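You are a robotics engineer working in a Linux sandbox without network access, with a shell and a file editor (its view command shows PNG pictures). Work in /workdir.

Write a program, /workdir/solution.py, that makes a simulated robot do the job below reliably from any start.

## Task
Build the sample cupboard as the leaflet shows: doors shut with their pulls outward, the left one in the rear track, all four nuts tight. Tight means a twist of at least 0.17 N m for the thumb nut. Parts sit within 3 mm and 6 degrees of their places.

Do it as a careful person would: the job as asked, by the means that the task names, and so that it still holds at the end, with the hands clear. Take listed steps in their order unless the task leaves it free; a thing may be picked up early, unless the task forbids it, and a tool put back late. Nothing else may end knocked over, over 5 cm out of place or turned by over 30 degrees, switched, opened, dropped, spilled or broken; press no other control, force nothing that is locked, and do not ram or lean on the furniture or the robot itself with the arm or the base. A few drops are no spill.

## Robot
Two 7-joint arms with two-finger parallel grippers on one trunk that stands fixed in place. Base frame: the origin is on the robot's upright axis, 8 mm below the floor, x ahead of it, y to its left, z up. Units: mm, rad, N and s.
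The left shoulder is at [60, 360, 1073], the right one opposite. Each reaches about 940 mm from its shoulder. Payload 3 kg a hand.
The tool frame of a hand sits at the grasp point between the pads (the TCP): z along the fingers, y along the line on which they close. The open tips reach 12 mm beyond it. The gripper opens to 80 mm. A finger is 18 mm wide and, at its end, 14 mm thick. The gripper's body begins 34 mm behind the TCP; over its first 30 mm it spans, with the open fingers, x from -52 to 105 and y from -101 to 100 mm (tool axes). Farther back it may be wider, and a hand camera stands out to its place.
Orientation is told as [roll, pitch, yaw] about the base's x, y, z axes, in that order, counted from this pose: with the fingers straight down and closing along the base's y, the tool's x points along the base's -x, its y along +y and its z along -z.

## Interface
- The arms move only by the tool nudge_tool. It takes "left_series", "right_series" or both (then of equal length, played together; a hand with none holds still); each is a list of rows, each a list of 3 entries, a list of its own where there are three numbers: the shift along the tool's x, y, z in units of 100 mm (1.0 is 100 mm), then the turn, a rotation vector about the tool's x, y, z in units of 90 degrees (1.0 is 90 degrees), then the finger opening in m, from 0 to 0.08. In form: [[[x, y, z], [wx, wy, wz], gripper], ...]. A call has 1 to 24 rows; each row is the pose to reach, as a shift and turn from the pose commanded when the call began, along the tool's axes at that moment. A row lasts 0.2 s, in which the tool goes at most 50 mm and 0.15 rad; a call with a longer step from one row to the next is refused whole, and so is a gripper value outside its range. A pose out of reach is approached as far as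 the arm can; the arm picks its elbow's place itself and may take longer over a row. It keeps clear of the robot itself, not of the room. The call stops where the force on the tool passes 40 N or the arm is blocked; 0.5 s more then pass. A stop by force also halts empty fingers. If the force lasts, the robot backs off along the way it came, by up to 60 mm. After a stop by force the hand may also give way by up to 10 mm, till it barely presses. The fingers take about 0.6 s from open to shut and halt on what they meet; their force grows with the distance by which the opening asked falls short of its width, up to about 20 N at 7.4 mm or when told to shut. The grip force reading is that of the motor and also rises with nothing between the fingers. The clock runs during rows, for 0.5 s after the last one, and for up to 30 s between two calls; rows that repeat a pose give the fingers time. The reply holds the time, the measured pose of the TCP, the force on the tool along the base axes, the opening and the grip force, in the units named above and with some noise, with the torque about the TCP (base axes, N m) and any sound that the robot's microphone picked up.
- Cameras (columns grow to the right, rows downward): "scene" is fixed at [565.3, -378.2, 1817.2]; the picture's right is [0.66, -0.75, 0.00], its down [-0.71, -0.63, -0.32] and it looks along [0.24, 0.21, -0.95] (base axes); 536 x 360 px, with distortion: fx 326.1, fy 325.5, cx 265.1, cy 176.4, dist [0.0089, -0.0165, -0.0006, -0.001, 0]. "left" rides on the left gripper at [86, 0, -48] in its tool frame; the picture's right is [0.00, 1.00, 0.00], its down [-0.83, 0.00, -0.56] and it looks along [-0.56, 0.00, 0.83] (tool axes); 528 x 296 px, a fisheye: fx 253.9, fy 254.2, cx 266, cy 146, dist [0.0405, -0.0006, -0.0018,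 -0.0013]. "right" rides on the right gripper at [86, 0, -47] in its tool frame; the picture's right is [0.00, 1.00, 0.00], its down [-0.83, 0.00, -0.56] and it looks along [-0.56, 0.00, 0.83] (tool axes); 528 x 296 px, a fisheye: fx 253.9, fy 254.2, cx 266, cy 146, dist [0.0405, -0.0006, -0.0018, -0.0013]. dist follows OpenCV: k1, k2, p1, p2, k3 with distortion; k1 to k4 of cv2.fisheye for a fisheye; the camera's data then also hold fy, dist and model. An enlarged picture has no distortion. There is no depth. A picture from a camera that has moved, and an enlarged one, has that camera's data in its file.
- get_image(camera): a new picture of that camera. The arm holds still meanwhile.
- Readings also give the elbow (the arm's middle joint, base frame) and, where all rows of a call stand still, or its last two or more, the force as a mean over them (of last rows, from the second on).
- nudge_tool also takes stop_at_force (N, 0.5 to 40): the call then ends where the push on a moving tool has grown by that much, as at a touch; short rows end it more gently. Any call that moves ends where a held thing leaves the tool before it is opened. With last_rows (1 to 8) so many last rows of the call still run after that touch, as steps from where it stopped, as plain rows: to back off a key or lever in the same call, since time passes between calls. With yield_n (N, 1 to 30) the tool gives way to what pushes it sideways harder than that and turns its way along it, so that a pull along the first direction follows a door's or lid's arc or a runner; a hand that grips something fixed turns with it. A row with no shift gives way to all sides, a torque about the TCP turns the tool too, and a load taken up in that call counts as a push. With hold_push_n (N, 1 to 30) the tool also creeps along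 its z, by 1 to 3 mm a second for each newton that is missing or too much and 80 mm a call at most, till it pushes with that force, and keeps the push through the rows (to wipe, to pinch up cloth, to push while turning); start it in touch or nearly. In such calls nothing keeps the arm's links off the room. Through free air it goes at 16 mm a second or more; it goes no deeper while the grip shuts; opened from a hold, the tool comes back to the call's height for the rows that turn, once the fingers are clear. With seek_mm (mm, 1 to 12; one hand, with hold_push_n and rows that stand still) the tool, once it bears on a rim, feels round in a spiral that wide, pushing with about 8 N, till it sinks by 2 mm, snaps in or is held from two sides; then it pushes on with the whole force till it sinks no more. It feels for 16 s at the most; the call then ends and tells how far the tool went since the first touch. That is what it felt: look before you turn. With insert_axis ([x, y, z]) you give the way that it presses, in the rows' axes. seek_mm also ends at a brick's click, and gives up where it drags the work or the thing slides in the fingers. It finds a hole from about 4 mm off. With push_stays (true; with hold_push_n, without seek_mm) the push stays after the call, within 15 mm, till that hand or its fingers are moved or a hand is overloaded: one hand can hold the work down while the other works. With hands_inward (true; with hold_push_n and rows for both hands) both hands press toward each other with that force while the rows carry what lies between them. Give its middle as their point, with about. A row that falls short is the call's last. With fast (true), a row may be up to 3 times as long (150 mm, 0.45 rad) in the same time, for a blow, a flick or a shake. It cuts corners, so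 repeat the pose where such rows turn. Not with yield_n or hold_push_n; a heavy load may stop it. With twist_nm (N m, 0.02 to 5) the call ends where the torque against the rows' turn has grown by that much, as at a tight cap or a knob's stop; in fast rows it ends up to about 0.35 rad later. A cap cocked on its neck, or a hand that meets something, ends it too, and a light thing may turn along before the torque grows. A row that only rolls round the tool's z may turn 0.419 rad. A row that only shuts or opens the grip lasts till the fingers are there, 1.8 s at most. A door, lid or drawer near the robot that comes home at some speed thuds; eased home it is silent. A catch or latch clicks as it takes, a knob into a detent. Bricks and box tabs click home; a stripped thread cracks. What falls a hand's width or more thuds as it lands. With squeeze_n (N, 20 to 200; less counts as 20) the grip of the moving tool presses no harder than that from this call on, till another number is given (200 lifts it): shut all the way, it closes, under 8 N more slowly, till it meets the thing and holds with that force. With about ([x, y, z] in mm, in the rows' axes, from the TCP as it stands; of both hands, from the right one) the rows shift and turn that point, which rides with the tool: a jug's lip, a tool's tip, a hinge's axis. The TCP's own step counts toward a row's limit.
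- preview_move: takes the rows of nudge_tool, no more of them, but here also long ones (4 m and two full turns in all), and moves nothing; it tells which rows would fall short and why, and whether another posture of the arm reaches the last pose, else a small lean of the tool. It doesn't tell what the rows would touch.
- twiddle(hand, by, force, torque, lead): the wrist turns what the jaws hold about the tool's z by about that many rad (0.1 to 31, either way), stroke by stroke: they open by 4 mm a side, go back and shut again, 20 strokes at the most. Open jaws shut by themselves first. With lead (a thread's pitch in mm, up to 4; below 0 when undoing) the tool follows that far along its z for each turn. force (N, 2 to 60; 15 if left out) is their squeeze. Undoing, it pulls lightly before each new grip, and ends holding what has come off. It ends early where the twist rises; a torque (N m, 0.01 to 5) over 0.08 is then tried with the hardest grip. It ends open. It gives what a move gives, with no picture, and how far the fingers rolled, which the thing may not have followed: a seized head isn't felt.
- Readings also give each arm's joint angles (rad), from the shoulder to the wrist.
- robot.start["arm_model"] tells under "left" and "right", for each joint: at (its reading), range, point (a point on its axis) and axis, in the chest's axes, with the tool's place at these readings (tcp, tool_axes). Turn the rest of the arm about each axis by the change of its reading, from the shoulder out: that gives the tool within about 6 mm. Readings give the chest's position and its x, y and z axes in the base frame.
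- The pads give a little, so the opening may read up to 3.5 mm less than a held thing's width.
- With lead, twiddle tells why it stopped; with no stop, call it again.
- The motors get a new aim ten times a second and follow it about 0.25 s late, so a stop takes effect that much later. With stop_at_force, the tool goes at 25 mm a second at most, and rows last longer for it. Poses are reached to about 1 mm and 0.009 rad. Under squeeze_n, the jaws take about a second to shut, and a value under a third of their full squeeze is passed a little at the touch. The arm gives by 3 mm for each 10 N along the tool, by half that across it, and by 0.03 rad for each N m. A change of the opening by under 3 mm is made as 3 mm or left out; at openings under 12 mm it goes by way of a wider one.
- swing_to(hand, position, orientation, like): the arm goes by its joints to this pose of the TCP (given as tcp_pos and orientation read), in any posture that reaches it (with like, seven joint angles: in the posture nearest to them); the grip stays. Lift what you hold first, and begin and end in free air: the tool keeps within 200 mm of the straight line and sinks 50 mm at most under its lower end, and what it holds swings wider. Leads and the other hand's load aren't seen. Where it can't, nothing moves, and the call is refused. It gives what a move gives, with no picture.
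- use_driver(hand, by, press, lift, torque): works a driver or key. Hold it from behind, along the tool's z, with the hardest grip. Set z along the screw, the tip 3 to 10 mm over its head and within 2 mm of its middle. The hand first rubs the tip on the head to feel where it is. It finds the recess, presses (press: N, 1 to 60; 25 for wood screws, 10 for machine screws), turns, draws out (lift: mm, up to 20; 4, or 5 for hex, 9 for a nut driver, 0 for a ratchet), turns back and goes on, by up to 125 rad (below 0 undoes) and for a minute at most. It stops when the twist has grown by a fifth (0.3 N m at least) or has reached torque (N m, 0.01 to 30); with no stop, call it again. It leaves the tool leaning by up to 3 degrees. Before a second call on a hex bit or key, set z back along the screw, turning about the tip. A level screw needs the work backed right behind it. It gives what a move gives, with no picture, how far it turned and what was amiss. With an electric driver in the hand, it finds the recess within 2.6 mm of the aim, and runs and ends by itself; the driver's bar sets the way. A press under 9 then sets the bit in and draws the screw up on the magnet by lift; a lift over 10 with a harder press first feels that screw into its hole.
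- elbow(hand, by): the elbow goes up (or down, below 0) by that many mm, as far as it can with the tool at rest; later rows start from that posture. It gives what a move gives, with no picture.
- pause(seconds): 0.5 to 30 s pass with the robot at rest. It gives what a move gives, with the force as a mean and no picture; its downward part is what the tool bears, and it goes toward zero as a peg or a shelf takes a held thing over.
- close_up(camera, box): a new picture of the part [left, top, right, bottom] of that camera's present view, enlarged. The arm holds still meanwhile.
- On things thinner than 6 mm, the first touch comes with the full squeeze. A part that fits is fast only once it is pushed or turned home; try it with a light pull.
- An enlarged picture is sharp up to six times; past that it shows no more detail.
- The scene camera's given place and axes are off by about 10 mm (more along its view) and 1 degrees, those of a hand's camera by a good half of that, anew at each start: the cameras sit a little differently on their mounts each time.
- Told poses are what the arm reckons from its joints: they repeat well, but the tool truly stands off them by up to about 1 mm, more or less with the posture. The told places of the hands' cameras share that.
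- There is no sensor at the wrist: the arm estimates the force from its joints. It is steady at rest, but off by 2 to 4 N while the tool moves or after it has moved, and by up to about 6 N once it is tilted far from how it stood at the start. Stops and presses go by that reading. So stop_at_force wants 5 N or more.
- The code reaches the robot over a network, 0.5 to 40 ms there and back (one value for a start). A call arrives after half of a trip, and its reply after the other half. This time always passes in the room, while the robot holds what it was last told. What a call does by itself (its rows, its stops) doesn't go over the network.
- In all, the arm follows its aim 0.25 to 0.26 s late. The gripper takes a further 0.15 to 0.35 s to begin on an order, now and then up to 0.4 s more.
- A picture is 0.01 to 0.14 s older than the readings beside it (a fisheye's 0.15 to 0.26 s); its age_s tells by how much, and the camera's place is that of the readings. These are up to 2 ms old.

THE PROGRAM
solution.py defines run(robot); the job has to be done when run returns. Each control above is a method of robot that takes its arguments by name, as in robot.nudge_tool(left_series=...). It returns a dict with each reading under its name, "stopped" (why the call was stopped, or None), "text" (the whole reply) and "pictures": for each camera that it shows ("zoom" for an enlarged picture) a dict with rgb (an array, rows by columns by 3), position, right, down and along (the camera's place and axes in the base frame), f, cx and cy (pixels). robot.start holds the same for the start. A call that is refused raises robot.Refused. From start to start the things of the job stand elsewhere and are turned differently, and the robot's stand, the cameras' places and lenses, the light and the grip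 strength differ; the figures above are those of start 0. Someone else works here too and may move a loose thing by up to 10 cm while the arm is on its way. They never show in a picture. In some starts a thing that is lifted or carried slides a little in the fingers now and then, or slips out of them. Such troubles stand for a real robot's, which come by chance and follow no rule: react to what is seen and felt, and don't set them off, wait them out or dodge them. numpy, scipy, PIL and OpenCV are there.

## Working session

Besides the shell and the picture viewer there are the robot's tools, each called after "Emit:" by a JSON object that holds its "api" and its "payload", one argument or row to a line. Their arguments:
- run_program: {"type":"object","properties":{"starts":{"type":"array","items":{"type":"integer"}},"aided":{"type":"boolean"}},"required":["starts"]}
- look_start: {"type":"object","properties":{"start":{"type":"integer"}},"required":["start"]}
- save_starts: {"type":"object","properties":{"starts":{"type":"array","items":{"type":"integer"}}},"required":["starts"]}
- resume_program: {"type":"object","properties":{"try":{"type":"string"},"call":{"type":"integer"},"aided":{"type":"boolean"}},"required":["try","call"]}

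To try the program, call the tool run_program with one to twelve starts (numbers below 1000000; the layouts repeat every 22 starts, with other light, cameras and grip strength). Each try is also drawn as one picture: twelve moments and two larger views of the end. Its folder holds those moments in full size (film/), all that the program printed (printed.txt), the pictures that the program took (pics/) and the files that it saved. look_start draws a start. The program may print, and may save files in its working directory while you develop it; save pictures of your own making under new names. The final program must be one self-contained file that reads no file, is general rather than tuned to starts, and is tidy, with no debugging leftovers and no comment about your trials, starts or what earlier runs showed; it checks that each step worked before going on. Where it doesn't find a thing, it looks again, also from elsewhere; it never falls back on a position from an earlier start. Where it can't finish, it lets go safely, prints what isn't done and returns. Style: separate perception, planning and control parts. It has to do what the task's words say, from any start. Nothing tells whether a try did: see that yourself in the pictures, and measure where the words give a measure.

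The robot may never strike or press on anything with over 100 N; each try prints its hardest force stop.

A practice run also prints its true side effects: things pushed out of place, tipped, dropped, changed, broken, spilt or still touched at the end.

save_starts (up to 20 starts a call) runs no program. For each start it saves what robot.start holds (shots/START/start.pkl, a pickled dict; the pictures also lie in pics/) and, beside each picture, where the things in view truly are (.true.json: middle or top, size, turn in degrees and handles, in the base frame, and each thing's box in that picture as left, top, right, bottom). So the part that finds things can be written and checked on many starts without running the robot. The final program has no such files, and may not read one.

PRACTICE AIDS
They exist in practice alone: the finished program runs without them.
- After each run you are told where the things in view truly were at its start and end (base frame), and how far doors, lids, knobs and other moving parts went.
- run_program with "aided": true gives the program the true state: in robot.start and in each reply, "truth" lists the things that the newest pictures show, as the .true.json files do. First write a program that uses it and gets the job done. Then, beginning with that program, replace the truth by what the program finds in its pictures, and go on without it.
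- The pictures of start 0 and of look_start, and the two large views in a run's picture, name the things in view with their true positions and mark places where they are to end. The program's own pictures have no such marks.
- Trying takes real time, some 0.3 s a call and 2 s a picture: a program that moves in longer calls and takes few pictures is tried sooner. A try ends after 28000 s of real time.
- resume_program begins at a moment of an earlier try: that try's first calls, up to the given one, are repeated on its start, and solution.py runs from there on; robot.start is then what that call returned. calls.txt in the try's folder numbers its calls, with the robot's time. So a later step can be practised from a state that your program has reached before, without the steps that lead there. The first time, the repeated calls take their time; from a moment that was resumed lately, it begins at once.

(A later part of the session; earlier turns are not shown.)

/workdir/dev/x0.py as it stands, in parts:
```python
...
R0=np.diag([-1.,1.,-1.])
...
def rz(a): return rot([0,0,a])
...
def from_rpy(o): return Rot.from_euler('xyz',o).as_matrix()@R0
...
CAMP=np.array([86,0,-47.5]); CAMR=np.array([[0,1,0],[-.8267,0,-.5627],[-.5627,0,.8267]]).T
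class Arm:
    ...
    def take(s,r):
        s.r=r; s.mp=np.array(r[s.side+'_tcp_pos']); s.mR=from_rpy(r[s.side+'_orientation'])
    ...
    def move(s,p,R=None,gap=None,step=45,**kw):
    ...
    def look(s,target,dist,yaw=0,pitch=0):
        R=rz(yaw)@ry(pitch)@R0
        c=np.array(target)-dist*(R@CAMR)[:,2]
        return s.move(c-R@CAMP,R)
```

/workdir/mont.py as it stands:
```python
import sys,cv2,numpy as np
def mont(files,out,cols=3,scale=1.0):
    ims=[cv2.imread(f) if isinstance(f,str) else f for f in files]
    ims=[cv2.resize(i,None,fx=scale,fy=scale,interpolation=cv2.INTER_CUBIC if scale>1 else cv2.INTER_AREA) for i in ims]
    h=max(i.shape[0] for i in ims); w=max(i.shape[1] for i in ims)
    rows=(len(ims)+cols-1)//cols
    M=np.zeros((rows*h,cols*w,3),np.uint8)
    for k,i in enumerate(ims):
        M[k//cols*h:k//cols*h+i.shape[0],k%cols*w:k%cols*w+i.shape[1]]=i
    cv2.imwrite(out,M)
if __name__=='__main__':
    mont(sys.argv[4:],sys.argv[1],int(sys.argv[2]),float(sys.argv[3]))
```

```bash
cd /workdir; d=$(ls -d runs/* | tail -1); ls $d/pics | grep png | tr '\n' ' '; cut -c1-900 $d/printed.txt
```

```text
000_left.png 000_right.png 000_scene.png 002_right.png 003_zoom.png 004_zoom.png 005_zoom.png 007_right.png 008_zoom.png 010_right.png 011_zoom.png 014_right.png 015_zoom.png 019_right.png 020_zoom.png 023_left.png 024_zoom.png 027_left.png 028_zoom.png 030_left.png 031_zoom.png 034_left.png 035_zoom.png 037_left.png 038_zoom.png 040_left.png 041_zoom.png [{'name': 'cupboard base', 'centre': [627.0, 83.0, 827.0], 'size': [300.0, 140.0, 169.0], 'yaw': -77.0, 'tilt': 0, 'foot_top_z': [742.0, 911.0]}, {'name': 'corner post', 'centre': [585.0, -166.0, 819.0], 'size': [26.0, 26.0, 130.0], 'yaw': -71.0, 'tilt': 0, 'foot_top_z': [754.0, 884.0]}, {'name':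 'corner post', 'centre': [642.0, -146.0, 819.0], 'size': [26.0, 26.0, 130.0], 'yaw': -71.0, 'tilt': 0, 'foot_top_z': [754.0, 884.0]}, {'name': 'corner post', 'centre': [699.0, -126.0, 819.0], 'size': [26.0, 26.0, 130.0], 'yaw': -71.0, 'tilt': 0, 'foot_top_z': [754.0, 884.0]}, {'name': 'corner post', 'centre': [755.0, -107.0, 819.0], 'size': [26.0, 26.0, 130.0], 'yaw': -71.0, 'tilt': 0, 'foot_top_z': [754.0, 884.0]}, {'name': 'back panel', 'centre': [592.0, 455.0, 816.0], 'size': [252.0, 8.0, 129.0], 'yaw': -62.0, 'tilt': 0, 'foot_top_z': [751.0, 880.0]}, {'name': 'side panel', 'centre': [515.0, 
right move 2 rows 0.42s clock 0.9 err [-0.2 -0.1  1. ] [-0.001 -0.004 -0.001] F [1.2, 3.3, 1.6] None []
img 0.5747370719909668
zoom 0.45293760299682617 [132, 74, 396, 222] {'position': array([ 568.9, -135.7, 1090.6]), 'right': array([ 0.0012,  1.    , -0.0038]), 'down': array([9.201e-01, 4.000e-04, 3.919e-01]), 'along': array([ 0.3919, -0.004 , -0.9201]), 'f': 453.3, 'cx': 268.5, 'cy': 259.6, 'age_s': 0.213, 'rgb': (528, 528, 3)}
zoom 0.43584632873535156 [0, 0, 528, 296] {'position': array([ 569. , -135.7, 1090.6]), 'right': array([ 0.0012,  1.    , -0.0038]), 'down': array([9.202e-01, 4.000e-04, 3.916e-01]), 'along': array([ 0.3916, -0.004 , -0.9202]), 'f': 123.1, 'cx': 263.8, 'cy': 263.8, 'age_s': 0.21, 'rgb': (528, 528, 3)}
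zoom 0.3932759761810303 [0, 0, 176, 99] {'position': array([ 569.1, -135.6, 1090.5]), 'right': array([ 0.0013,  1.    , -0.0039]), 'down': array([9.203e-01, 4.000e-04, 3.912e-01]), 'along': array([ 0.3912, -0.0041, -0.9203]), 'f': 270.7, 'cx': 580.2, 'cy': 580.2, 'age_s': 0.24, 'rgb': (528, 528, 3)}
taken dict_keys(['stopped', 'text', 'taken', 'truth', 'pictures']) {'position': array([ 568.7, -135.7, 1090.6]), 'right': array([ 0.0013,  1.    , -0.0038]), 'down': array([9.20e-01, 4.00e-04, 3.92e-01]), 'along': array([ 0.392, -0.004, -0.92 ]), 'f': 253.9, 'cx': 266.0, 'cy': 146.0, 'fy': 254.2, 'dist': array([ 0.0405, -0.0006, -0.0018, -0.0013]), 'model': 'fisheye', 'age_s': 0.216, 'rgb': (296, 528, 3)}
clock: 0.9
left_tcp_pos: [528.1, 325.0, 1086.1]
left_orientation: [0.0, 0.0, 0.0]
left_contact_force: [-0.5, 0.6, -0.5]
left_moment: [-0.08, -0.05, -0.07]
left_finger_gap: 79.9
left_grip_force: 0.1
left_joint angles: [0.0, -0.244, 0.07, 2.3, 0.019, 1.086, 0.059]
left_elbow: [63.3, 353.9, 1400.0]
right_tcp_pos: [644.0, -136.1, 1027.1]
right_orientation: [-0.001, 0.196, -0.001]
right_contact_force: [1.2, 3.3, 1.6]
right_moment: [-0.24, 0.11, 0.07]
right_finger_gap: 79.9
right_grip_force: 0.0
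right_joint angles: [0.262, 0.384, 0.099, 1.63, 0.03, 1.314, 0.349]
right_elbow: [246.2, -302.0, 1335.0]
right joints allow a turn about the tool's z of: [1.745, -4.538]
chest position: [-0.2, -0.0, 1072.9]
chest axes: [[1.0, 0.0, 0.0002], [0.0, 1.0, 0.0001], [-0.0002, -0.0001, 1.0]] dict_keys(['stopped', 'text', 'clock', 'left_tcp_pos', 'left_orientation', 'left_contact_force', 'left_moment', 'left_finger_gap', 'left_grip_force', 'left_joint angles', 'left_elbow', 'right_tcp_pos', 'right_orientation', 'right_contact_force', 'right_moment', 'right_finger_gap', 'right_grip_force', 'right_joint angles', 'right_elbow', "right joints allow a turn about the tool's z of", 'chest position', 'chest axes', 'truth', 'pictures'])
right move 3 rows 0.55s clock 2.3 err [-0.  -0.3 -0.2] [-0.002  0.002  0.003] F [0.0, 0.4, 0.0] None []
img 0.4704296588897705
zoom 0.43578577041625977 [210, 100, 320, 196] {'position': array([ 585.5, -166.3, 1003.9]), 'right': array([-0.0018,  1.    , -0.0031]), 'down': array([ 1.    ,  0.0018, -0.0046]), 'along': array([-0.0046, -0.0032, -1.    ]), 'f': 1188.8, 'cx': 268.8, 'cy': 254.2, 'age_s': 0.214, 'rgb': (528, 528, 3)}
right move 7 rows 0.83s clock 4.3 err [0.5 0.2 0.1] [-0.002 -0.004  0.001] F [0.4, 0.6, 1.6] None []
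img 0.5595555305480957
zoom 0.4341542720794678 [132, 74, 396, 222] {'position': array([ 428.9, -166.1,  954.5]), 'right': array([-0.0019,  1.    , -0.0029]), 'down': array([0.6219, 0.0036, 0.7831]), 'along': array([ 7.831e-01, -3.000e-04, -6.219e-01]), 'f': 453.3, 'cx': 268.5, 'cy': 259.6, 'age_s': 0.229, 'rgb': (528, 528, 3)}
right move 4 rows 0.56s clock 5.7 err [ 0.6 -0.9  0.6] [ 0.005 -0.002  0.   ] F [1.3, 1.1, 0.8] None []
img 0.5376079082489014
zoom 0.42621493339538574 [132, 74, 396, 222] {'position': array([ 525.6, -289.9, 1033.2]), 'right': array([2.0e-04, 1.0e+00, 3.2e-03]), 'down': array([ 0.8258, -0.002 ,  0.564 ]), 'along': array([ 0.564 ,  0.0026, -0.8258]), 'f': 453.3, 'cx': 268.5, 'cy': 259.6, 'age_s': 0.211, 'rgb': (528, 528, 3)}
right move 4 rows 0.62s clock 7.2 err [ 0.1 -0.3  0. ] [ 0.004 -0.007 -0.002] F [2.8, 0.3, 0.9] None []
right move 4 rows 1.38s clock 10.9 err [-0.   0.  -0.1] [ 0.     0.005 -0.002] F [1.1, 0.9, 1.7] None []
img 0.6623661518096924
zoom 0.46305298805236816 [132, 74, 396, 222] {'position': array([ 409.5, -304.7,  842.6]), 'right': array([ 0.0023,  1.    , -0.0019]), 'down': array([4.591e-01, 6.000e-04, 8.884e-01]), 'along': array([ 0.8884, -0.0029, -0.4591]), 'f': 453.3, 'cx': 268.5, 'cy': 259.6, 'age_s': 0.218, 'rgb': (528, 528, 3)}
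right move 5 rows 0.69s clock 12.6 err [-0.1 -0.6  0.4] [-0.002 -0.002  0.002] F [-0.3, 1.2, 1.3] None []
left move 6 rows 0.67s clock 14.4 err [-0.3  0.  -0. ] [0.    0.001 0.003] F [0.3, 2.9, -0.5] None []
img 0.5335996150970459
zoom 0.5035548210144043 [132, 74, 396, 222] {'position': array([ 515. ,  143.1, 1063.1]), 'right': array([ 0.4778,  0.8785, -0.0015]), 'down': array([ 0.8099, -0.4398,  0.3883]), 'along': array([ 0.3405, -0.1867, -0.9215]), 'f': 453.3, 'cx': 268.5, 'cy': 259.6, 'age_s': 0.216, 'rgb': (528, 528, 3)}
left move 6 rows 0.69s clock 16.1 err [0.2 0.1 0. ] [-0.002  0.001 -0.002] F [0.6, 1.1, 0.3] None []
img 0.5594489574432373
zoom 0.42902469635009766 [132, 74, 396, 222] {'position': array([ 616.4,  109.7, 1057.3]), 'right': array([ 9.325e-01,  3.612e-01, -7.000e-04]), 'down': array([ 0.3594, -0.9278,  0.1003]), 'along': array([ 0.0355, -0.0938, -0.995 ]), 'f': 453.3, 'cx': 268.5, 'cy': 259.6, 'age_s': 0.231, 'rgb': (528, 528, 3)}
left move 12 rows 1.33s clock 19.9 err [ 0.6 -0.9  0.5] [-0.001  0.002 -0.004] F [1.2, 1.6, -0.4] None []
img 0.4786539077758789
zoom 0.42529988288879395 [132, 74, 396, 222] {'position': array([ 421.4,  357. , 1077.7]), 'right': array([-0.385 ,  0.9229, -0.0025]), 'down': array([0.8514, 0.3562, 0.3849]), 'along': array([ 0.3561,  0.1461, -0.923 ]), 'f': 453.3, 'cx': 268.5, 'cy': 259.6, 'age_s': 0.231, 'rgb': (528, 528, 3)}
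left move 4 rows 0.80s clock 22.0 err [0.4 0.2 0.7] [ 0.003 -0.001  0.004] F [-0.1, 2.2, -0.4] None []
img 0.5225517749786377
zoom 0.4166600704193115 [132, 74, 396, 222] {'position': array([323.1, 322.8, 956.7]), 'right': array([-3.933e-01,  9.194e-01, -4.000e-04]), 'down': array([0.5719, 0.245 , 0.7829]), 'along': array([ 0.7199,  0.3077, -0.6221]), 'f': 453.3, 'cx': 268.5, 'cy': 259.6, 'age_s': 0.207, 'rgb': (528, 528, 3)}
left move 12 rows 1.13s clock 25.0 err [-0.1 -0.2 -0.4] [-0.001  0.004 -0.001] F [-0.1, 1.6, -0.9] None []
img 0.5018854141235352
zoom 0.4489014148712158 [132, 74, 396, 222] {'position': array([ 480.7,  500.5, 1077.3]), 'right': array([ 0.9325,  0.3612, -0.0032]), 'down': array([ 0.3343, -0.8593,  0.3872]), 'along': array([ 0.1371, -0.3621, -0.9219]), 'f': 453.3, 'cx': 268.5, 'cy': 259.6, 'age_s': 0.223, 'rgb': (528, 528, 3)}
left move 6 rows 0.73s clock 26.8 err [0.4 0.1 0.8] [0.003 0.002 0.   ] F [-0.4, 2.1, 0.6] None []
img 0.4490630626678467
zoom 0.4373292922973633 [132, 74, 396, 222] {'position': array([ 585.7,  543.1, 1051.3]), 'right': array([ 0.9095, -0.4157, -0.0026]), 'down': array([-0.3425, -0.7529,  0.5618]), 'along': array([-0.2355, -0.5101, -0.8272]), 'f': 453.3, 'cx': 268.5, 'cy': 259.6, 'age_s': 0.228, 'rgb': (528, 528, 3)}
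```

```bash
cd /workdir; d=runs/004_start7/pics; python3 mont.py /tmp/a.png 3 1 $d/00[348]_zoom.png $d/011_zoom.png $d/015_zoom.png $d/020_zoom.png $d/002_right.png $d/007_right.png $d/010_right.png; python3 mont.py /tmp/b.png 3 1.2 $d/02[48]_zoom.png $d/03*_zoom.png $d/04*zoom.png
```

```text
(no output)
```

View /tmp/a.png

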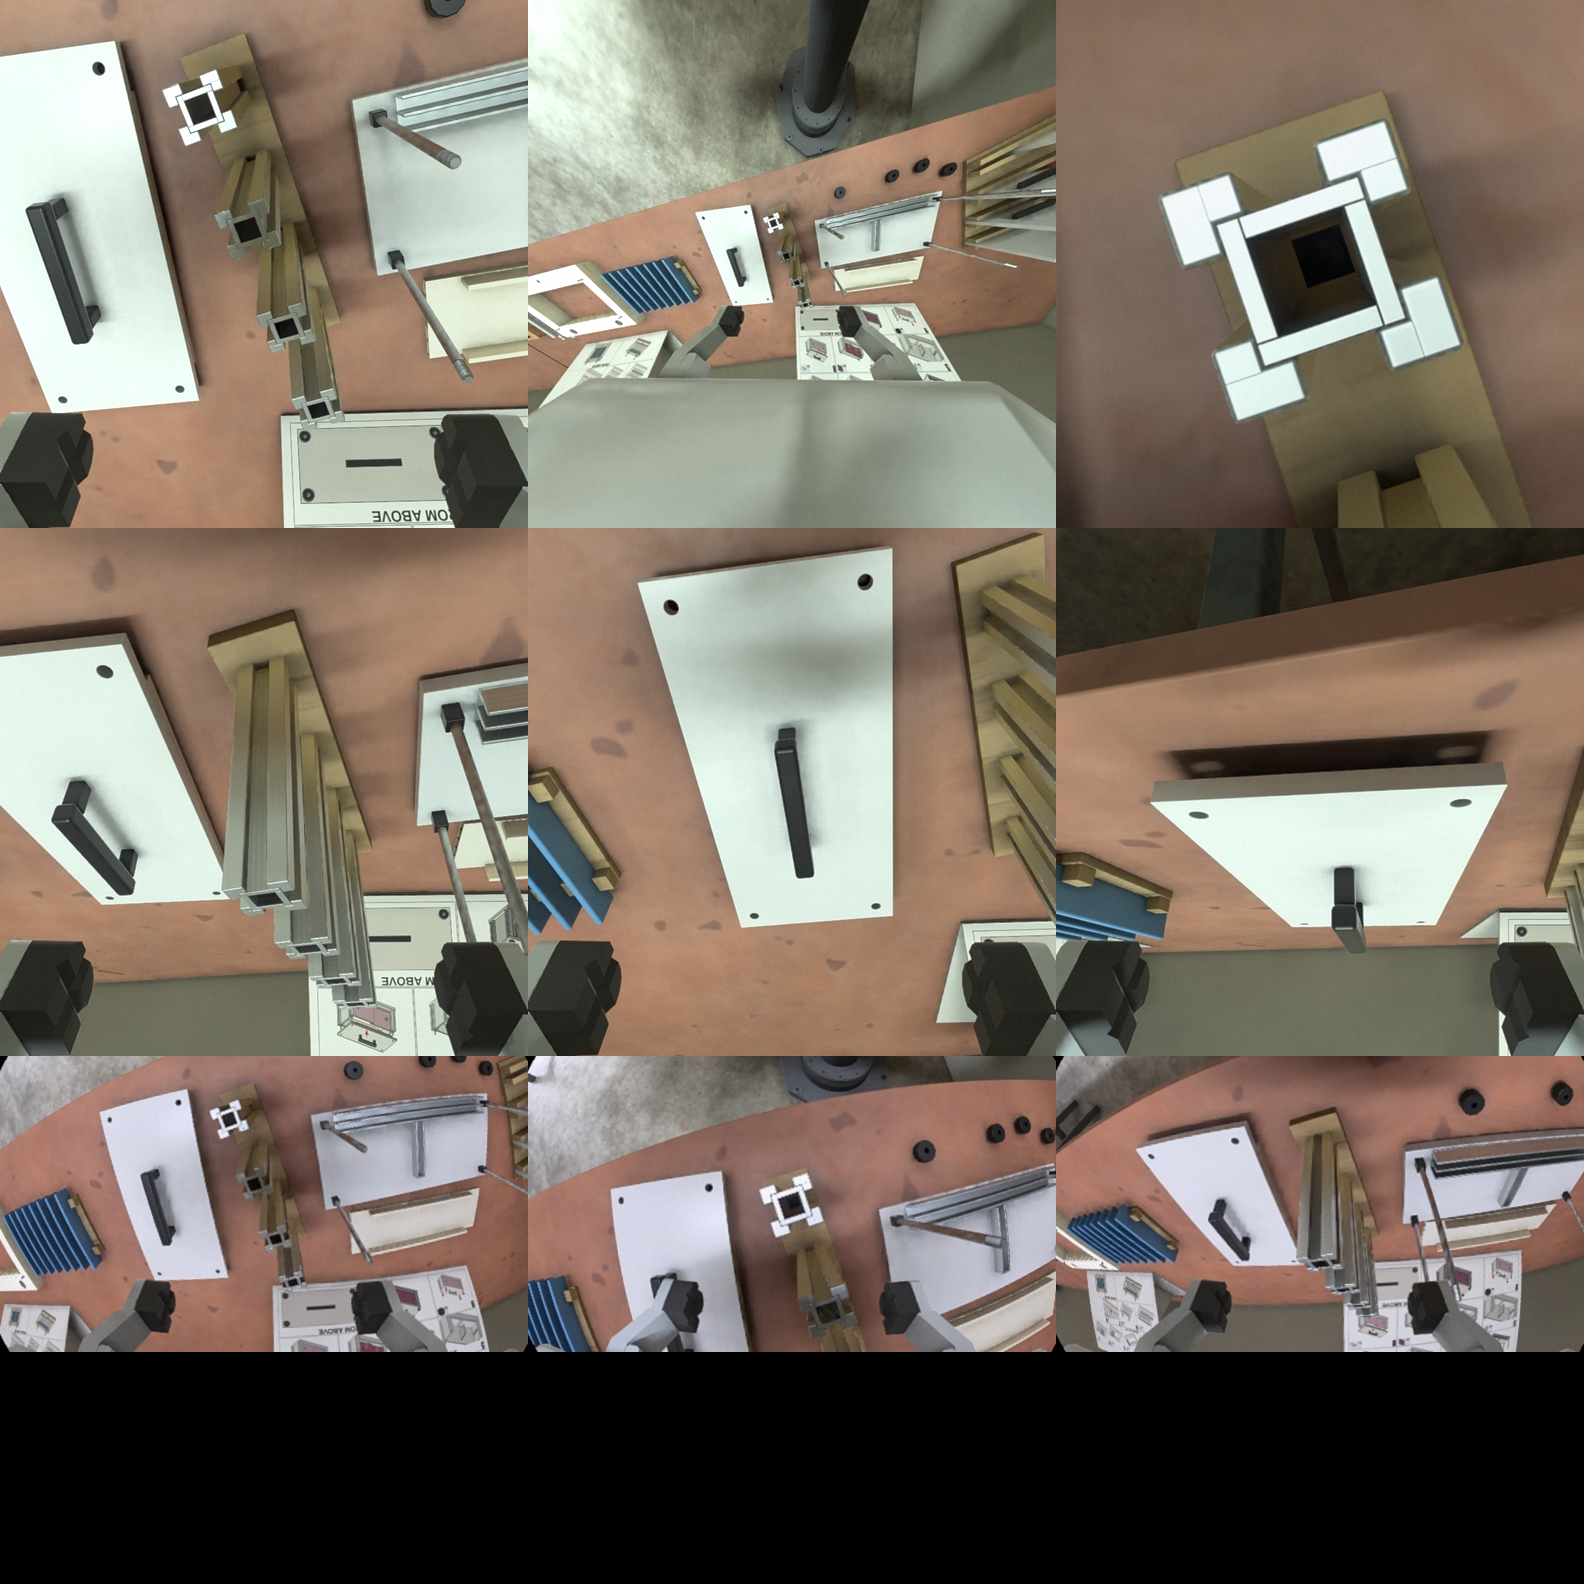

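View /tmp/b.png

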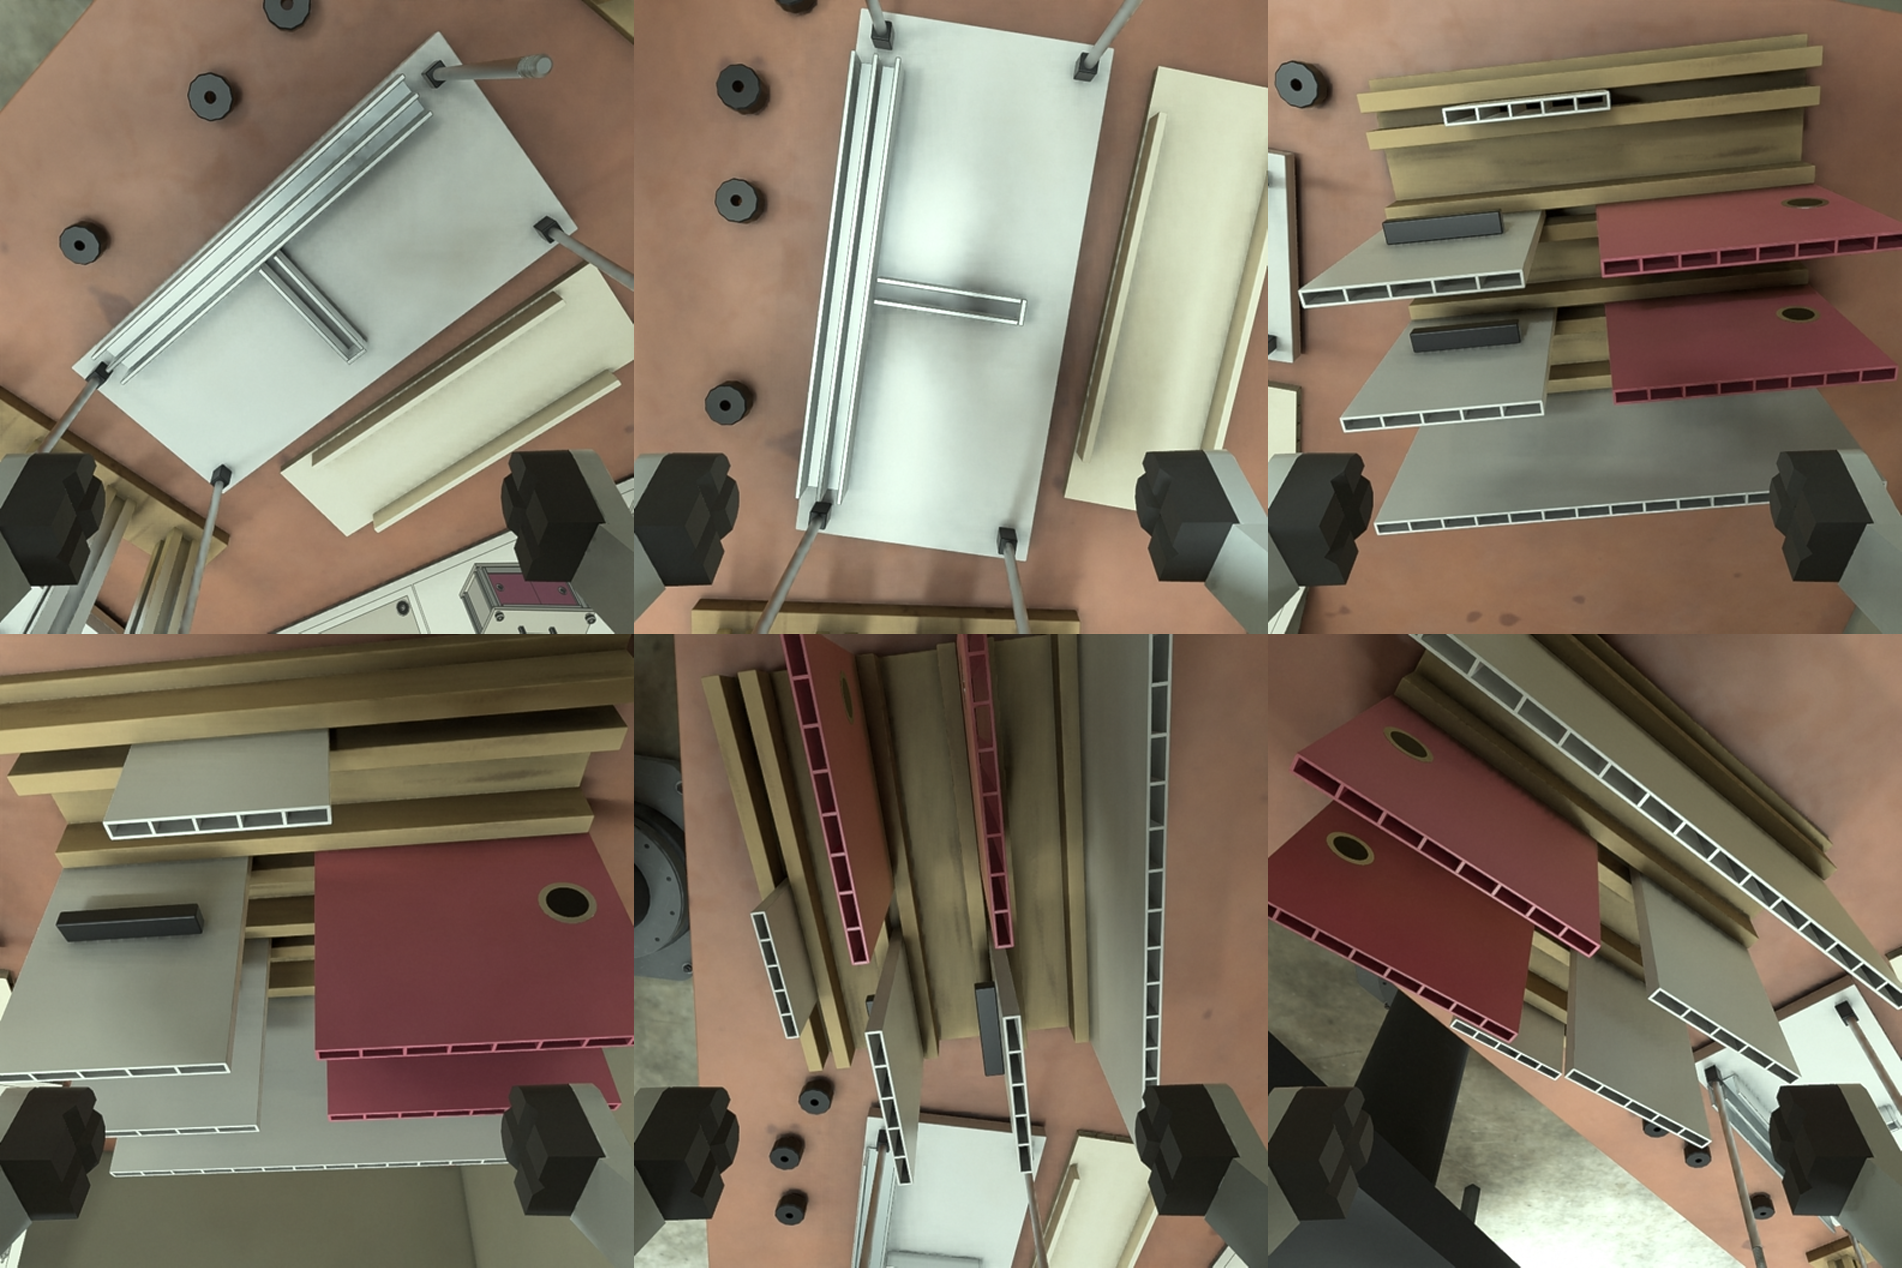

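```bash
cd /workdir; df -h . /tmp | cat; python3 -c "
import sys; sys.path.insert(0,'dev')
from x0 import *
np.set_printoptions(precision=4,suppress=True,linewidth=200)
A=[]
for s in range(40):
    st=pickle.load(open(f'shots/{s}/start.pkl','rb'))
    for h in ['left','right']:
        p=st['pictures'][h]; R=from_rpy(st[h+'_orientation']); t=np.array(st[h+'_tcp_pos'])
        C=np.array([p['right'],p['down'],p['along']]).T
        A.append(np.r_[R.T@(p['position']-t),(R.T@C).T.ravel()])
        if s<12 and h=='left': print(s,h,A[-1][:3],p['f'],p['fy'],p['cx'],p['cy'],p['dist'],p['rgb'].shape,p['model'],st['chest position'],st['arm_model'][h]['point'][0],st['pictures']['scene']['position'],st['pictures']['scene']['f'])
A=np.array(A);print(A.mean(0));print(A.std(0))
"
python3 mont.py /tmp/a.png 3 1 shots/{1,2,3,4,5,6,8,9,10,11,12,13,14,16,20}/pics/000_left.png
```

```text
Filesystem      Size  Used Avail Use% Mounted on
/dev/vda        252G  1.5G   80G   2% /
/dev/vda        252G  1.5G   80G   2% /
0 left [ 85.5  -0.7 -46.8] 253.9 254.2 266.0 146.0 [ 0.0405 -0.0006 -0.0018 -0.0013] (296, 528, 3) fisheye [-0.2, -0.0, 1073.0] [60.0, 360.0, 0.0] [ 565.3 -378.2 1817.2] 326.1
1 left [ 85.8943  -0.5284 -46.4283] 253.9 254.2 266.0 146.0 [ 0.0405 -0.0006 -0.0018 -0.0013] (296, 528, 3) fisheye [0.0, -0.1, 1073.0] [60.0, 360.0, 0.0] [ 344.7 -971.3 1092.5] 492.0
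2 left [ 85.3  -0.5 -47. ] 253.9 254.2 266.0 146.0 [ 0.0405 -0.0006 -0.0018 -0.0013] (296, 528, 3) fisheye [-0.1, 0.1, 1072.9] [60.0, 360.0, 0.0] [ 565.   105.3 1853.5] 427.8
3 left [ 85.3  -0.5 -46.9] 253.9 254.2 266.0 146.0 [ 0.0405 -0.0006 -0.0018 -0.0013] (296, 528, 3) fisheye [0.0, 0.1, 1072.9] [60.0, 360.0, 0.0] [ 513.4  -29.6 1847. ] 372.8
4 left [ 85.3008  -0.3294 -46.6   ] 253.9 254.2 266.0 146.0 [ 0.0405 -0.0006 -0.0018 -0.0013] (296, 528, 3) fisheye [-0.0, 0.1, 1073.1] [60.0, 360.0, 0.0] [ 496.9  183.  1830.7] 333.3
5 left [ 85.6066  -0.5    -46.7713] 253.9 254.2 266.0 146.0 [ 0.0405 -0.0006 -0.0018 -0.0013] (296, 528, 3) fisheye [0.1, 0.0, 1073.1] [60.0, 360.0, 0.0] [ 181.1 -886.6 1409.5] 400.5
6 left [ 82.8  -0.3 -42.8] 253.9 254.2 266.0 146.0 [ 0.0405 -0.0006 -0.0018 -0.0013] (296, 528, 3) fisheye [0.2, -0.0, 1072.9] [60.0, 360.0, 0.0] [   54.1 -1382.6  1550.7] 492.0
7 left [ 85.   -0.4 -47. ] 253.9 254.2 266.0 146.0 [ 0.0405 -0.0006 -0.0018 -0.0013] (296, 528, 3) fisheye [0.0, 0.1, 1072.9] [60.0, 360.0, 0.0] [ 206.   174.3 2177.8] 492.0
8 left [ 85.2  -0.6 -46.8] 253.9 254.2 266.0 146.0 [ 0.0405 -0.0006 -0.0018 -0.0013] (296, 528, 3) fisheye [0.0, -0.1, 1073.1] [60.0, 360.0, 0.0] [ 485.7  220.1 1802.5] 479.9
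9 left [ 85.5931  -0.171  -46.5289] 253.9 254.2 266.0 146.0 [ 0.0405 -0.0006 -0.0018 -0.0013] (296, 528, 3) fisheye [-0.1, -0.1, 1072.9] [60.0, 360.0, 0.0] [ 526.9  -26.7 1851.8] 439.4
10 left [ 85.4  -0.6 -46.5] 253.9 254.2 266.0 146.0 [ 0.0405 -0.0006 -0.0018 -0.0013] (296, 528, 3) fisheye [-0.0, -0.1, 1073.0] [60.0, 360.0, 0.0] [ 483.4  -98.8 1855.8] 361.7
11 left [ 85.5  -0.6 -46.7] 253.9 254.2 266.0 146.0 [ 0.0405 -0.0006 -0.0018 -0.0013] (296, 528, 3) fisheye [-0.3, 0.0, 1073.1] [60.0, 360.0, 0.0] [ 529.3 -152.7 1852.6] 359.7
[ 85.6823  -0.1704 -47.0593  -0.0003   1.      -0.0001  -0.8269  -0.0003  -0.5623  -0.5623  -0.0001   0.8269]
[0.6082 0.3084 0.8824 0.001  0.     0.0009 0.0006 0.001  0.0008 0.0008 0.0008 0.0006]
```

View /tmp/a.png

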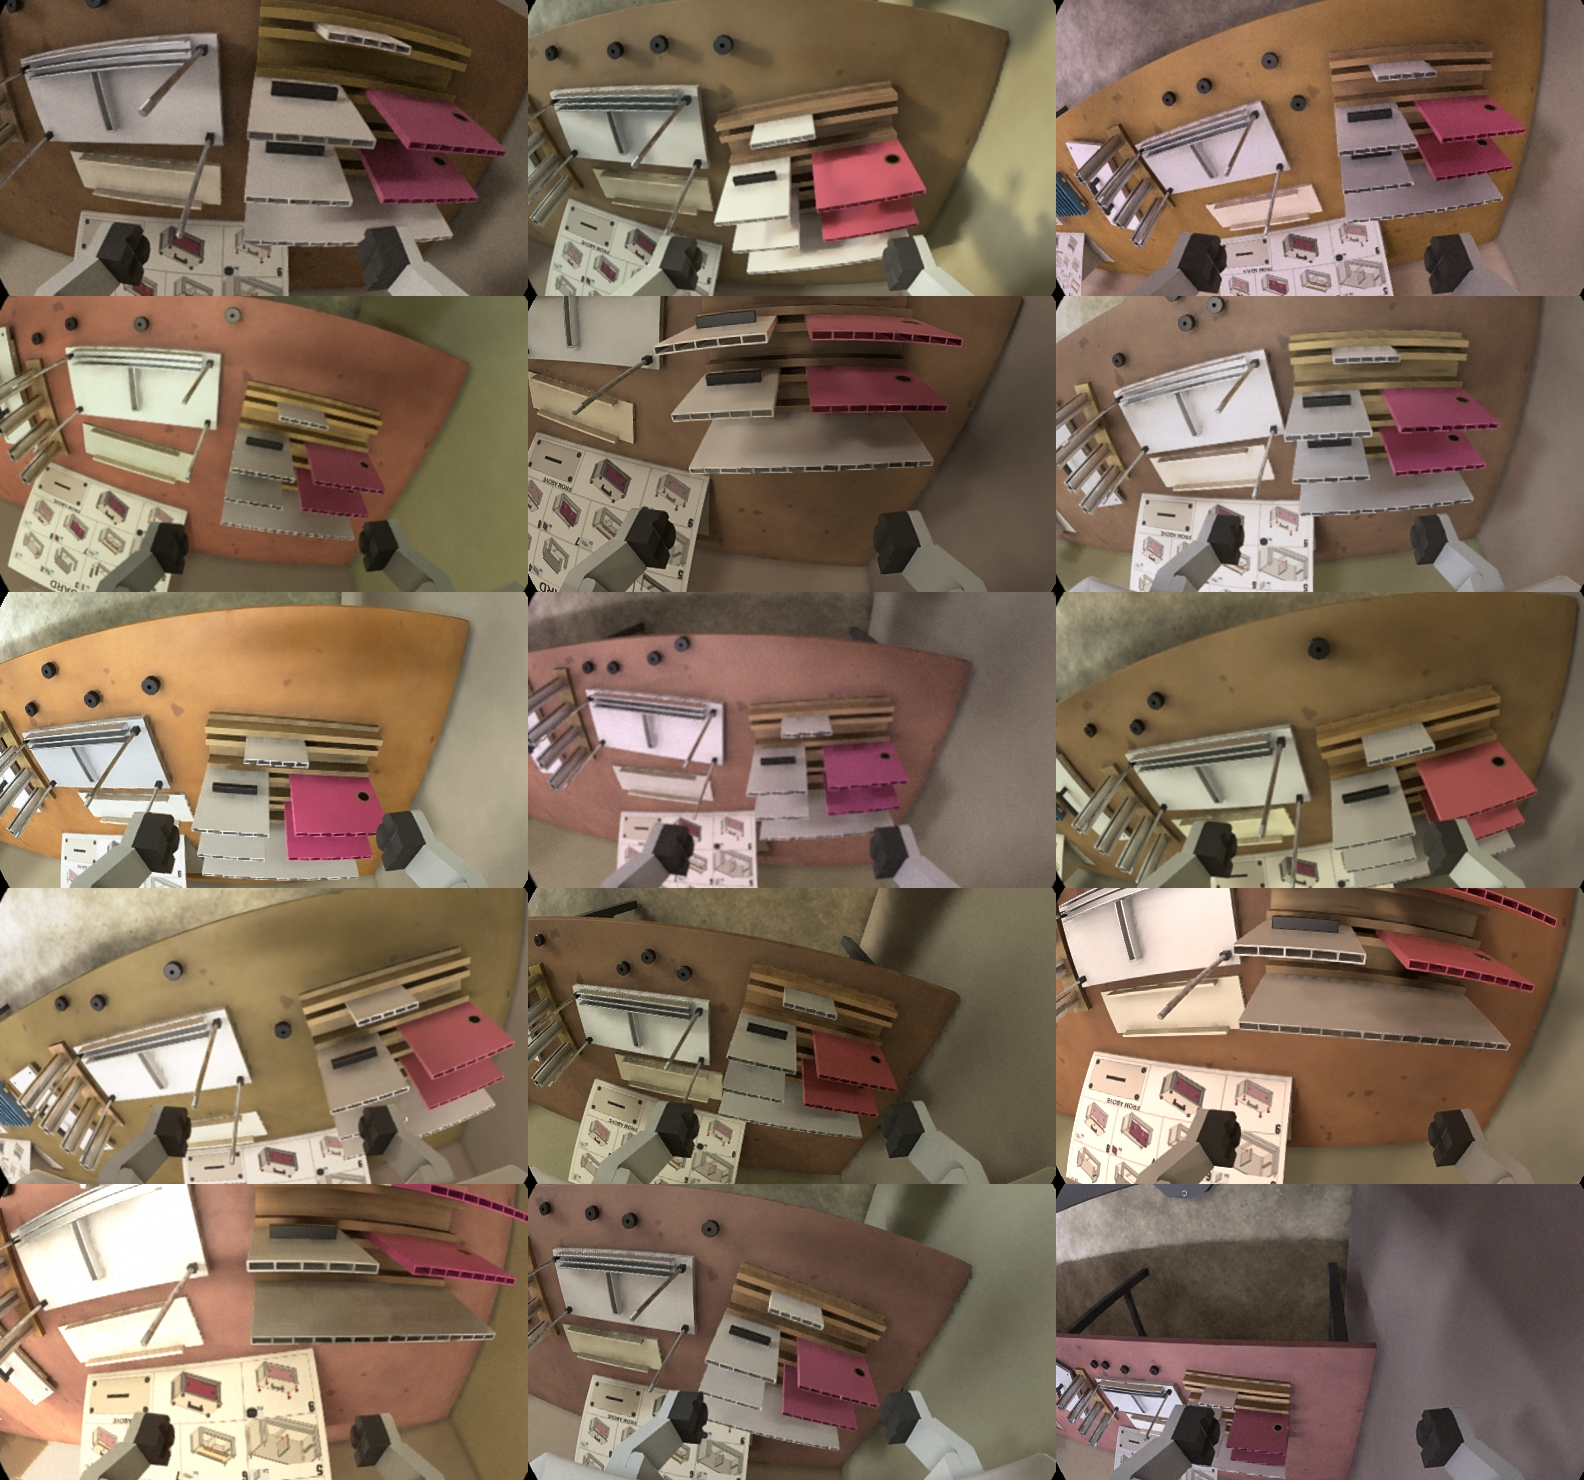

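```bash
cd /workdir; cat > dev/log.py <<'EOF'
"""dev only: record every call, and load a record again"""
import pickle, glob, cv2, time, copy
class Logged:
    def __init__(s, robot):
        s._r=robot; s.Refused=robot.Refused; s.start=robot.start; s._f=open('log.pkl','wb'); s.n=0; s.nz=0
        s._put('start',{},robot.start)
    def _put(s,name,kw,r):
        if isinstance(r,dict):
            r=dict(r); r['pictures']={c:{k:v for k,v in p.items() if k!='rgb'} for c,p in r.get('pictures',{}).items()}
        pickle.dump((name,kw,r),s._f); s._f.flush()
    def __getattr__(s,name):
        f=getattr(s._r,name)
        def g(**kw):
            s.n+=1
            try: r=f(**kw)
            except s.Refused as e:
                s._put(name,kw,str(e)); raise
            if name=='close_up': s.nz+=1
            if 'truth' in r and r['truth']: s.truth=r['truth']
            s._put(name,kw,r); return r
        return g
def load(d,images=True):
    out=[]
    with open(d+'/log.pkl','rb') as f:
        while True:
            try: out.append(pickle.load(f))
            except Exception: break
    files={c:sorted(glob.glob(d+'/pics/*_%s.png'%c),key=lambda n:int(n.split('/')[-1].split('_')[0])) for c in ['zoom','left','right','scene']}
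    for name,kw,r in out:
        if isinstance(r,dict):
            for c,p in r['pictures'].items():
                if files[c]:
                    p['file']=files[c].pop(0)
                    if images: p['rgb']=cv2.imread(p['file'])[:,:,::-1].copy()
    return out
EOF
cat >> dev/x0.py <<'EOF'
def fish(u,v):
    r=np.hypot(u,v)+1e-12; t=np.arctan(r); d=t*(1+.0405*t*t)
    return np.array([266+253.9*d*u/r,146+254.2*d*v/r])
def zoom(robot,a,target,half):
    C=a.mR@CAMR; c=a.mp+a.mR@CAMP
    q=C.T@(np.array(target)-c); u,v=q[:2]/q[2]; h=half/q[2]
    l=fish(u-h,v); r=fish(u+h,v); m=fish(u,v)
    hh=max(4,(r[0]-l[0])/8)
    box=[float(max(0,l[0])),float(np.clip(m[1]-hh,0,288)),float(min(528,r[0])),float(np.clip(m[1]+hh,8,296))]
    try:
        z=robot.close_up(camera=a.side,box=box)['pictures']['zoom']
        print('zoom',np.round(box,1),'want',np.round([u,v,h],3),'got',np.round([(263.5-z['cx'])/z['f'],(263.5-z['cy'])/z['f'],264/z['f']],3),z['rgb'].shape)
    except robot.Refused as e: print('refused',box,e)
def still(a,n=2,**kw):
    r=a.robot.nudge_tool(**{a.side+'_series':[[[0,0,0],[0,0,0],a.gap]]*n},**kw); a.take(r)
    print(a.side,'still F',r[a.side+'_contact_force'],'M',r[a.side+'_moment'],'gap',r[a.side+'_finger_gap'],'grip',r[a.side+'_grip_force'],'err',np.round(a.mp-a.p,1),r['stopped'])
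    return r
EOF
cat > solution.py <<'EOF'
import sys; sys.path.insert(0,'/workdir/dev')
from x0 import *
from log import Logged
def run(robot):
    robot=Logged(robot)
    L=Arm(robot,'left'); Rr=Arm(robot,'right')
    def view(a,t,dist,yaw,pitch,*halves):
        a.look(t,dist,yaw,pitch); still(a)
        for h in halves:
            if np.isscalar(h): zoom(robot,a,t,h)
            else: zoom(robot,a,h[0],h[1])
    def frame(o,deg): return lambda x,y,z: np.array(o)+rz(np.radians(deg))@np.array([x,y,z])
    B=frame([627,83,742],-77); K=frame([510,411,742],-62); S=frame([753,129,742],-80); T=frame([711,-289,742],-173)
    Rr.move([500,-400,1100])
    det=[(B(-137,-57,20),40),(B(137,-57,20),40),(B(0,10,20),60)]
    view(L,B(0,0,40),340,0.2,0.0,230,*det)
    view(L,B(0,0,40),340,0.2,0.5,230,*det,(S(0,0,10),150))
    view(L,B(0,0,40),320,-0.6,-0.3,230,(B(-137,-57,160),25))
    view(L,B(0,0,40),340,-1.35,0.0,230,*det,(S(0,0,10),150))
    view(L,B(0,0,40),340,-1.35,0.55,230,*det,(S(0,0,10),150))
    view(L,B(-137,-50,20),300,-1.35,0.55,40,(B(-137,-57,169),20))
    view(L,B(0,0,40),340,-2.2,0.0,230)
    view(L,B(0,0,40),340,-2.9,0.0,230,*det,(S(0,0,10),150))
    view(L,K(0,0,70),330,-2.6,0.0,220)
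    view(L,K(0,0,70),330,-1.08,0.0,220,(K(-120,-93,20),50),(K(-120,93,20),50))
    view(L,K(0,0,70),330,-1.08,0.55,220,(K(-120,-93,20),50))
    view(L,K(0,0,70),330,0.49,0.55,220,(K(0,-93,40),70))
    view(L,K(0,0,70),330,0.49,0.0,220,(K(80,-31,70),80))
    view(L,K(0,0,70),300,0.49,-0.4,220,(K(80,-31,70),80),(K(-62,-31,70),90))
    view(L,[485,212,750],180,0,-0.3,25)
    L.move([450,400,1100],R0)
    view(Rr,B(0,0,40),340,0.2,0.0,230)
    view(Rr,B(0,0,40),340,0.2,0.5,230)
    view(Rr,B(0,0,40),320,1.0,-0.3,230)
    view(Rr,B(0,0,40),340,1.8,0.0,230,*det)
    view(Rr,B(0,0,40),340,1.8,0.55,230)
    view(Rr,B(0,0,40),340,2.7,0.0,230)
    P=[585,-166,884]
    view(Rr,P,170,1.9,0.55,30,150)
    view(Rr,P,170,1.9,0.0,30,150)
    view(Rr,P,170,0.33,0.0,30,150)
    view(Rr,P,170,0.33,0.55,30,150)
    view(Rr,T(0,0,30),340,0.1,0.55,200,(T(137,57,25),30))
    view(Rr,T(0,0,30),340,0.1,0.0,200,70)
    view(Rr,T(0,0,30),340,1.7,0.0,200,70)
    view(Rr,T(0,0,30),300,1.7,-0.5,200,70)
    # weigh the top and look at it from below
    Rr.move(T(0,0,300),rz(0.12)@R0)
    Rr.move(T(0,0,100),gap=0.04); print(robot.pause(seconds=1)['text'])
    Rr.move(T(0,0,60)); Rr.gap=0; still(Rr,6)
    Rr.move(T(0,0,100)); print(robot.pause(seconds=1)['text'])
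    Rr.move(T(0,0,350)); still(Rr); zoom(robot,Rr,Rr.mp+[0,0,-40],200)
    Rr.move([560,-120,1250]);
    view(L,[560,-120,1200],300,-1.45,-1.25,200,60)
    view(L,[560,-120,1290],300,-1.45,-0.97,300,([560,-120,1260],70))
    Rr.move([560,-120,1250],rz(0.12+np.pi/2)@R0); still(L); zoom(robot,L,[560,-120,1290],300);  zoom(robot,L,[560,-120,1260],120)
    view(L,[560,-120,1200],330,-1.45,-1.1,200,100)
    robot.get_image(camera='scene')
EOF
```

```text
(no output)
```

Emit:
{"api": "run_program", "payload": {
  "starts": [7],
  "aided": true
}}

```text
start 7: the program ran to its end; ended at 124 s after 156 calls; force stops 0; side effects: cab top is still touched; picture: runs/005_start7/film.png
truly, at the start (base frame, mm): cupboard base middle [627.0, 83.0, 827.0], turned -77.0 degrees; corner post middle [585.0, -166.0, 819.0], turned -71.0 degrees; corner post middle [642.0, -146.0, 819.0], turned -71.0 degrees; corner post middle [699.0, -126.0, 819.0], turned -71.0 degrees; corner post middle [755.0, -107.0, 819.0], turned -71.0 degrees; back panel middle [592.0, 455.0, 816.0], turned -62.0 degrees; side panel middle [515.0, 323.0, 816.0], turned -62.0 degrees; sliding door middle [453.0, 451.0, 814.0], turned -62.0 degrees; side panel middle [570.0, 352.0, 816.0], turned -62.0 degrees; sliding door middle [508.0, 480.0, 814.0], turned -62.0 degrees; divider panel middle [442.0, 340.0, 785.0], turned -62.0 degrees; lipped shelf middle [753.0, 129.0, 754.0], turned -80.0 degrees; cupboard top middle [711.0, -289.0, 775.0], turned -173.0 degrees; thumb nut middle [485.0, 212.0, 750.0], turned 128.0 degrees; thumb nut middle [477.0, 150.0, 750.0], turned -124.0 degrees; thumb nut middle [496.0, 92.0, 750.0], turned 72.0 degrees
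truly, at the end (base frame, mm): cupboard base middle [627.0, 83.0, 827.0], turned -77.0 degrees; corner post middle [585.0, -166.0, 819.0], turned -71.0 degrees; corner post middle [642.0, -146.0, 819.0], turned -71.0 degrees; corner post middle [699.0, -126.0, 819.0], turned -71.0 degrees; corner post middle [755.0, -107.0, 819.0], turned -71.0 degrees; back panel middle [592.0, 455.0, 816.0], turned -62.0 degrees; side panel middle [515.0, 323.0, 816.0], turned -62.0 degrees; sliding door middle [453.0, 451.0, 814.0], turned -62.0 degrees; side panel middle [570.0, 352.0, 816.0], turned -62.0 degrees; sliding door middle [508.0, 480.0, 814.0], turned -62.0 degrees; divider panel middle [442.0, 340.0, 785.0], turned -62.0 degrees; lipped shelf middle [753.0, 129.0, 754.0], turned -80.0 degrees; cupboard top middle [559.0, -117.0, 1223.0], turned -83.0 degrees; thumb nut middle [485.0, 212.0, 750.0], turned 128.0 degrees; thumb nut middle [477.0, 150.0, 750.0], turned -124.0 degrees; thumb nut middle [496.0, 92.0, 750.0], turned 72.0 degrees
.829]
left_elbow: [85.9, 92.8, 1259.0]
right_tcp_pos: [710.4, -289.1, 841.8]
right_orientation: [0.0, -0.004, 0.118]
right_contact_force: [0.7, -0.2, -0.6]
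right_mean force: [0.71, -0.23, -0.56]
right_moment: [0.21, 0.22, -0.12]
right_finger_gap: 13.9
right_grip_force: 40.0
right_joint angles: [0.101, 0.618, 0.009, 1.803, -0.007, 0.717, -0.005]
right_elbow: [308.9, -334.0, 1283.0]
chest position: [0.0, 0.1, 1072.9]
chest axes: [[1.0, 0.0, 0.0], [0.0, 1.0, 0.0], [0.0, 0.0, 1.0]]
right move 6 rows 1.65s clock 108.5 err [-1.1  0.8 -1. ] [-0.     0.001 -0.003] F [0.1, -0.1, -0.3] None []
right still F [0.3, -0.2, 0.4] M [0.03, 0.12, -0.08] gap 13.9 grip 39.6 err [-0.9 -0.4 -0.2] None
zoom [  0.  123.5 528.  259.2] want [-0.     0.18   1.658] got [-0.032  0.308  1.746] (528, 528, 3)
right move 7 rows 2.03s clock 111.4 err [-0.3  1.8  0.1] [-0.002 -0.002 -0.003] F [0.7, 0.8, -0.5] None []
left move 14 rows 3.52s clock 114.9 err [0.4 0.4 0.5] [ 0.    -0.001  0.004] F [-0.2, 3.4, -2.8] None []
left still F [-0.3, 3.4, -2.9] M [0.04, -0.15, -0.24] gap 79.9 grip 0.0 err [0.2 0.6 0.3] None
zoom [114.  108.2 416.3 183.8] want [-0.004  0.     0.665] got [-0.005 -0.001  0.671] (528, 528, 3)
zoom [214.8 133.5 315.  158.5] want [-0.004  0.     0.2  ] got [-0.005 -0.     0.2  ] (528, 528, 3)
left move 4 rows 1.20s clock 117.2 err [0.2 0.  0.5] [0.001 0.001 0.001] F [0.3, 1.9, -3.6] None []
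left still F [0.8, 3.0, -1.1] M [-0.1, -0.06, -0.21] gap 79.9 grip 0.2 err [ 0.4  0.1 -0.3] None
zoom [ 61.6  95.4 470.2 197.5] want [-0.001  0.002  0.999] got [-0.002  0.002  1.017] (528, 528, 3)
zoom [207.8 106.6 324.  135.7] want [-0.001 -0.098  0.233] got [-0.001 -0.1    0.234] (528, 528, 3)
right move 12 rows 3.01s clock 121.2 err [-0.3  1.3 -0.4] [-0.005  0.001 -0.007] F [2.7, 2.0, 0.3] None []
left still F [0.3, 2.2, -1.6] M [-0.12, -0.1, -0.18] gap 79.9 grip 0.1 err [ 0.5  0.1 -0.4] None
zoom [ 61.5  95.5 470.2 197.6] want [-0.001  0.002  1.   ] got [-0.002  0.002  1.017] (528, 528, 3)
zoom [168.9  97.  362.7 145.4] want [-0.001 -0.098  0.4  ] got [-0.002 -0.104  0.403] (528, 528, 3)
left move 3 rows 1.13s clock 123.5 err [ 0.2 -0.3 -0.3] [-0.002 -0.002  0.005] F [0.7, 2.9, -1.5] None []
left still F [0.6, 3.0, -2.0] M [0.03, -0.06, -0.21] gap 79.9 grip 0.1 err [ 0.1 -0.4  0.1] None
zoom [125.  111.3 405.3 181.3] want [-0.005  0.001  0.607] got [-0.005  0.001  0.611] (528, 528, 3)
zoom [189.9 127.5 340.  165.1] want [-0.005  0.001  0.303] got [-0.005  0.001  0.304] (528, 528, 3)
```

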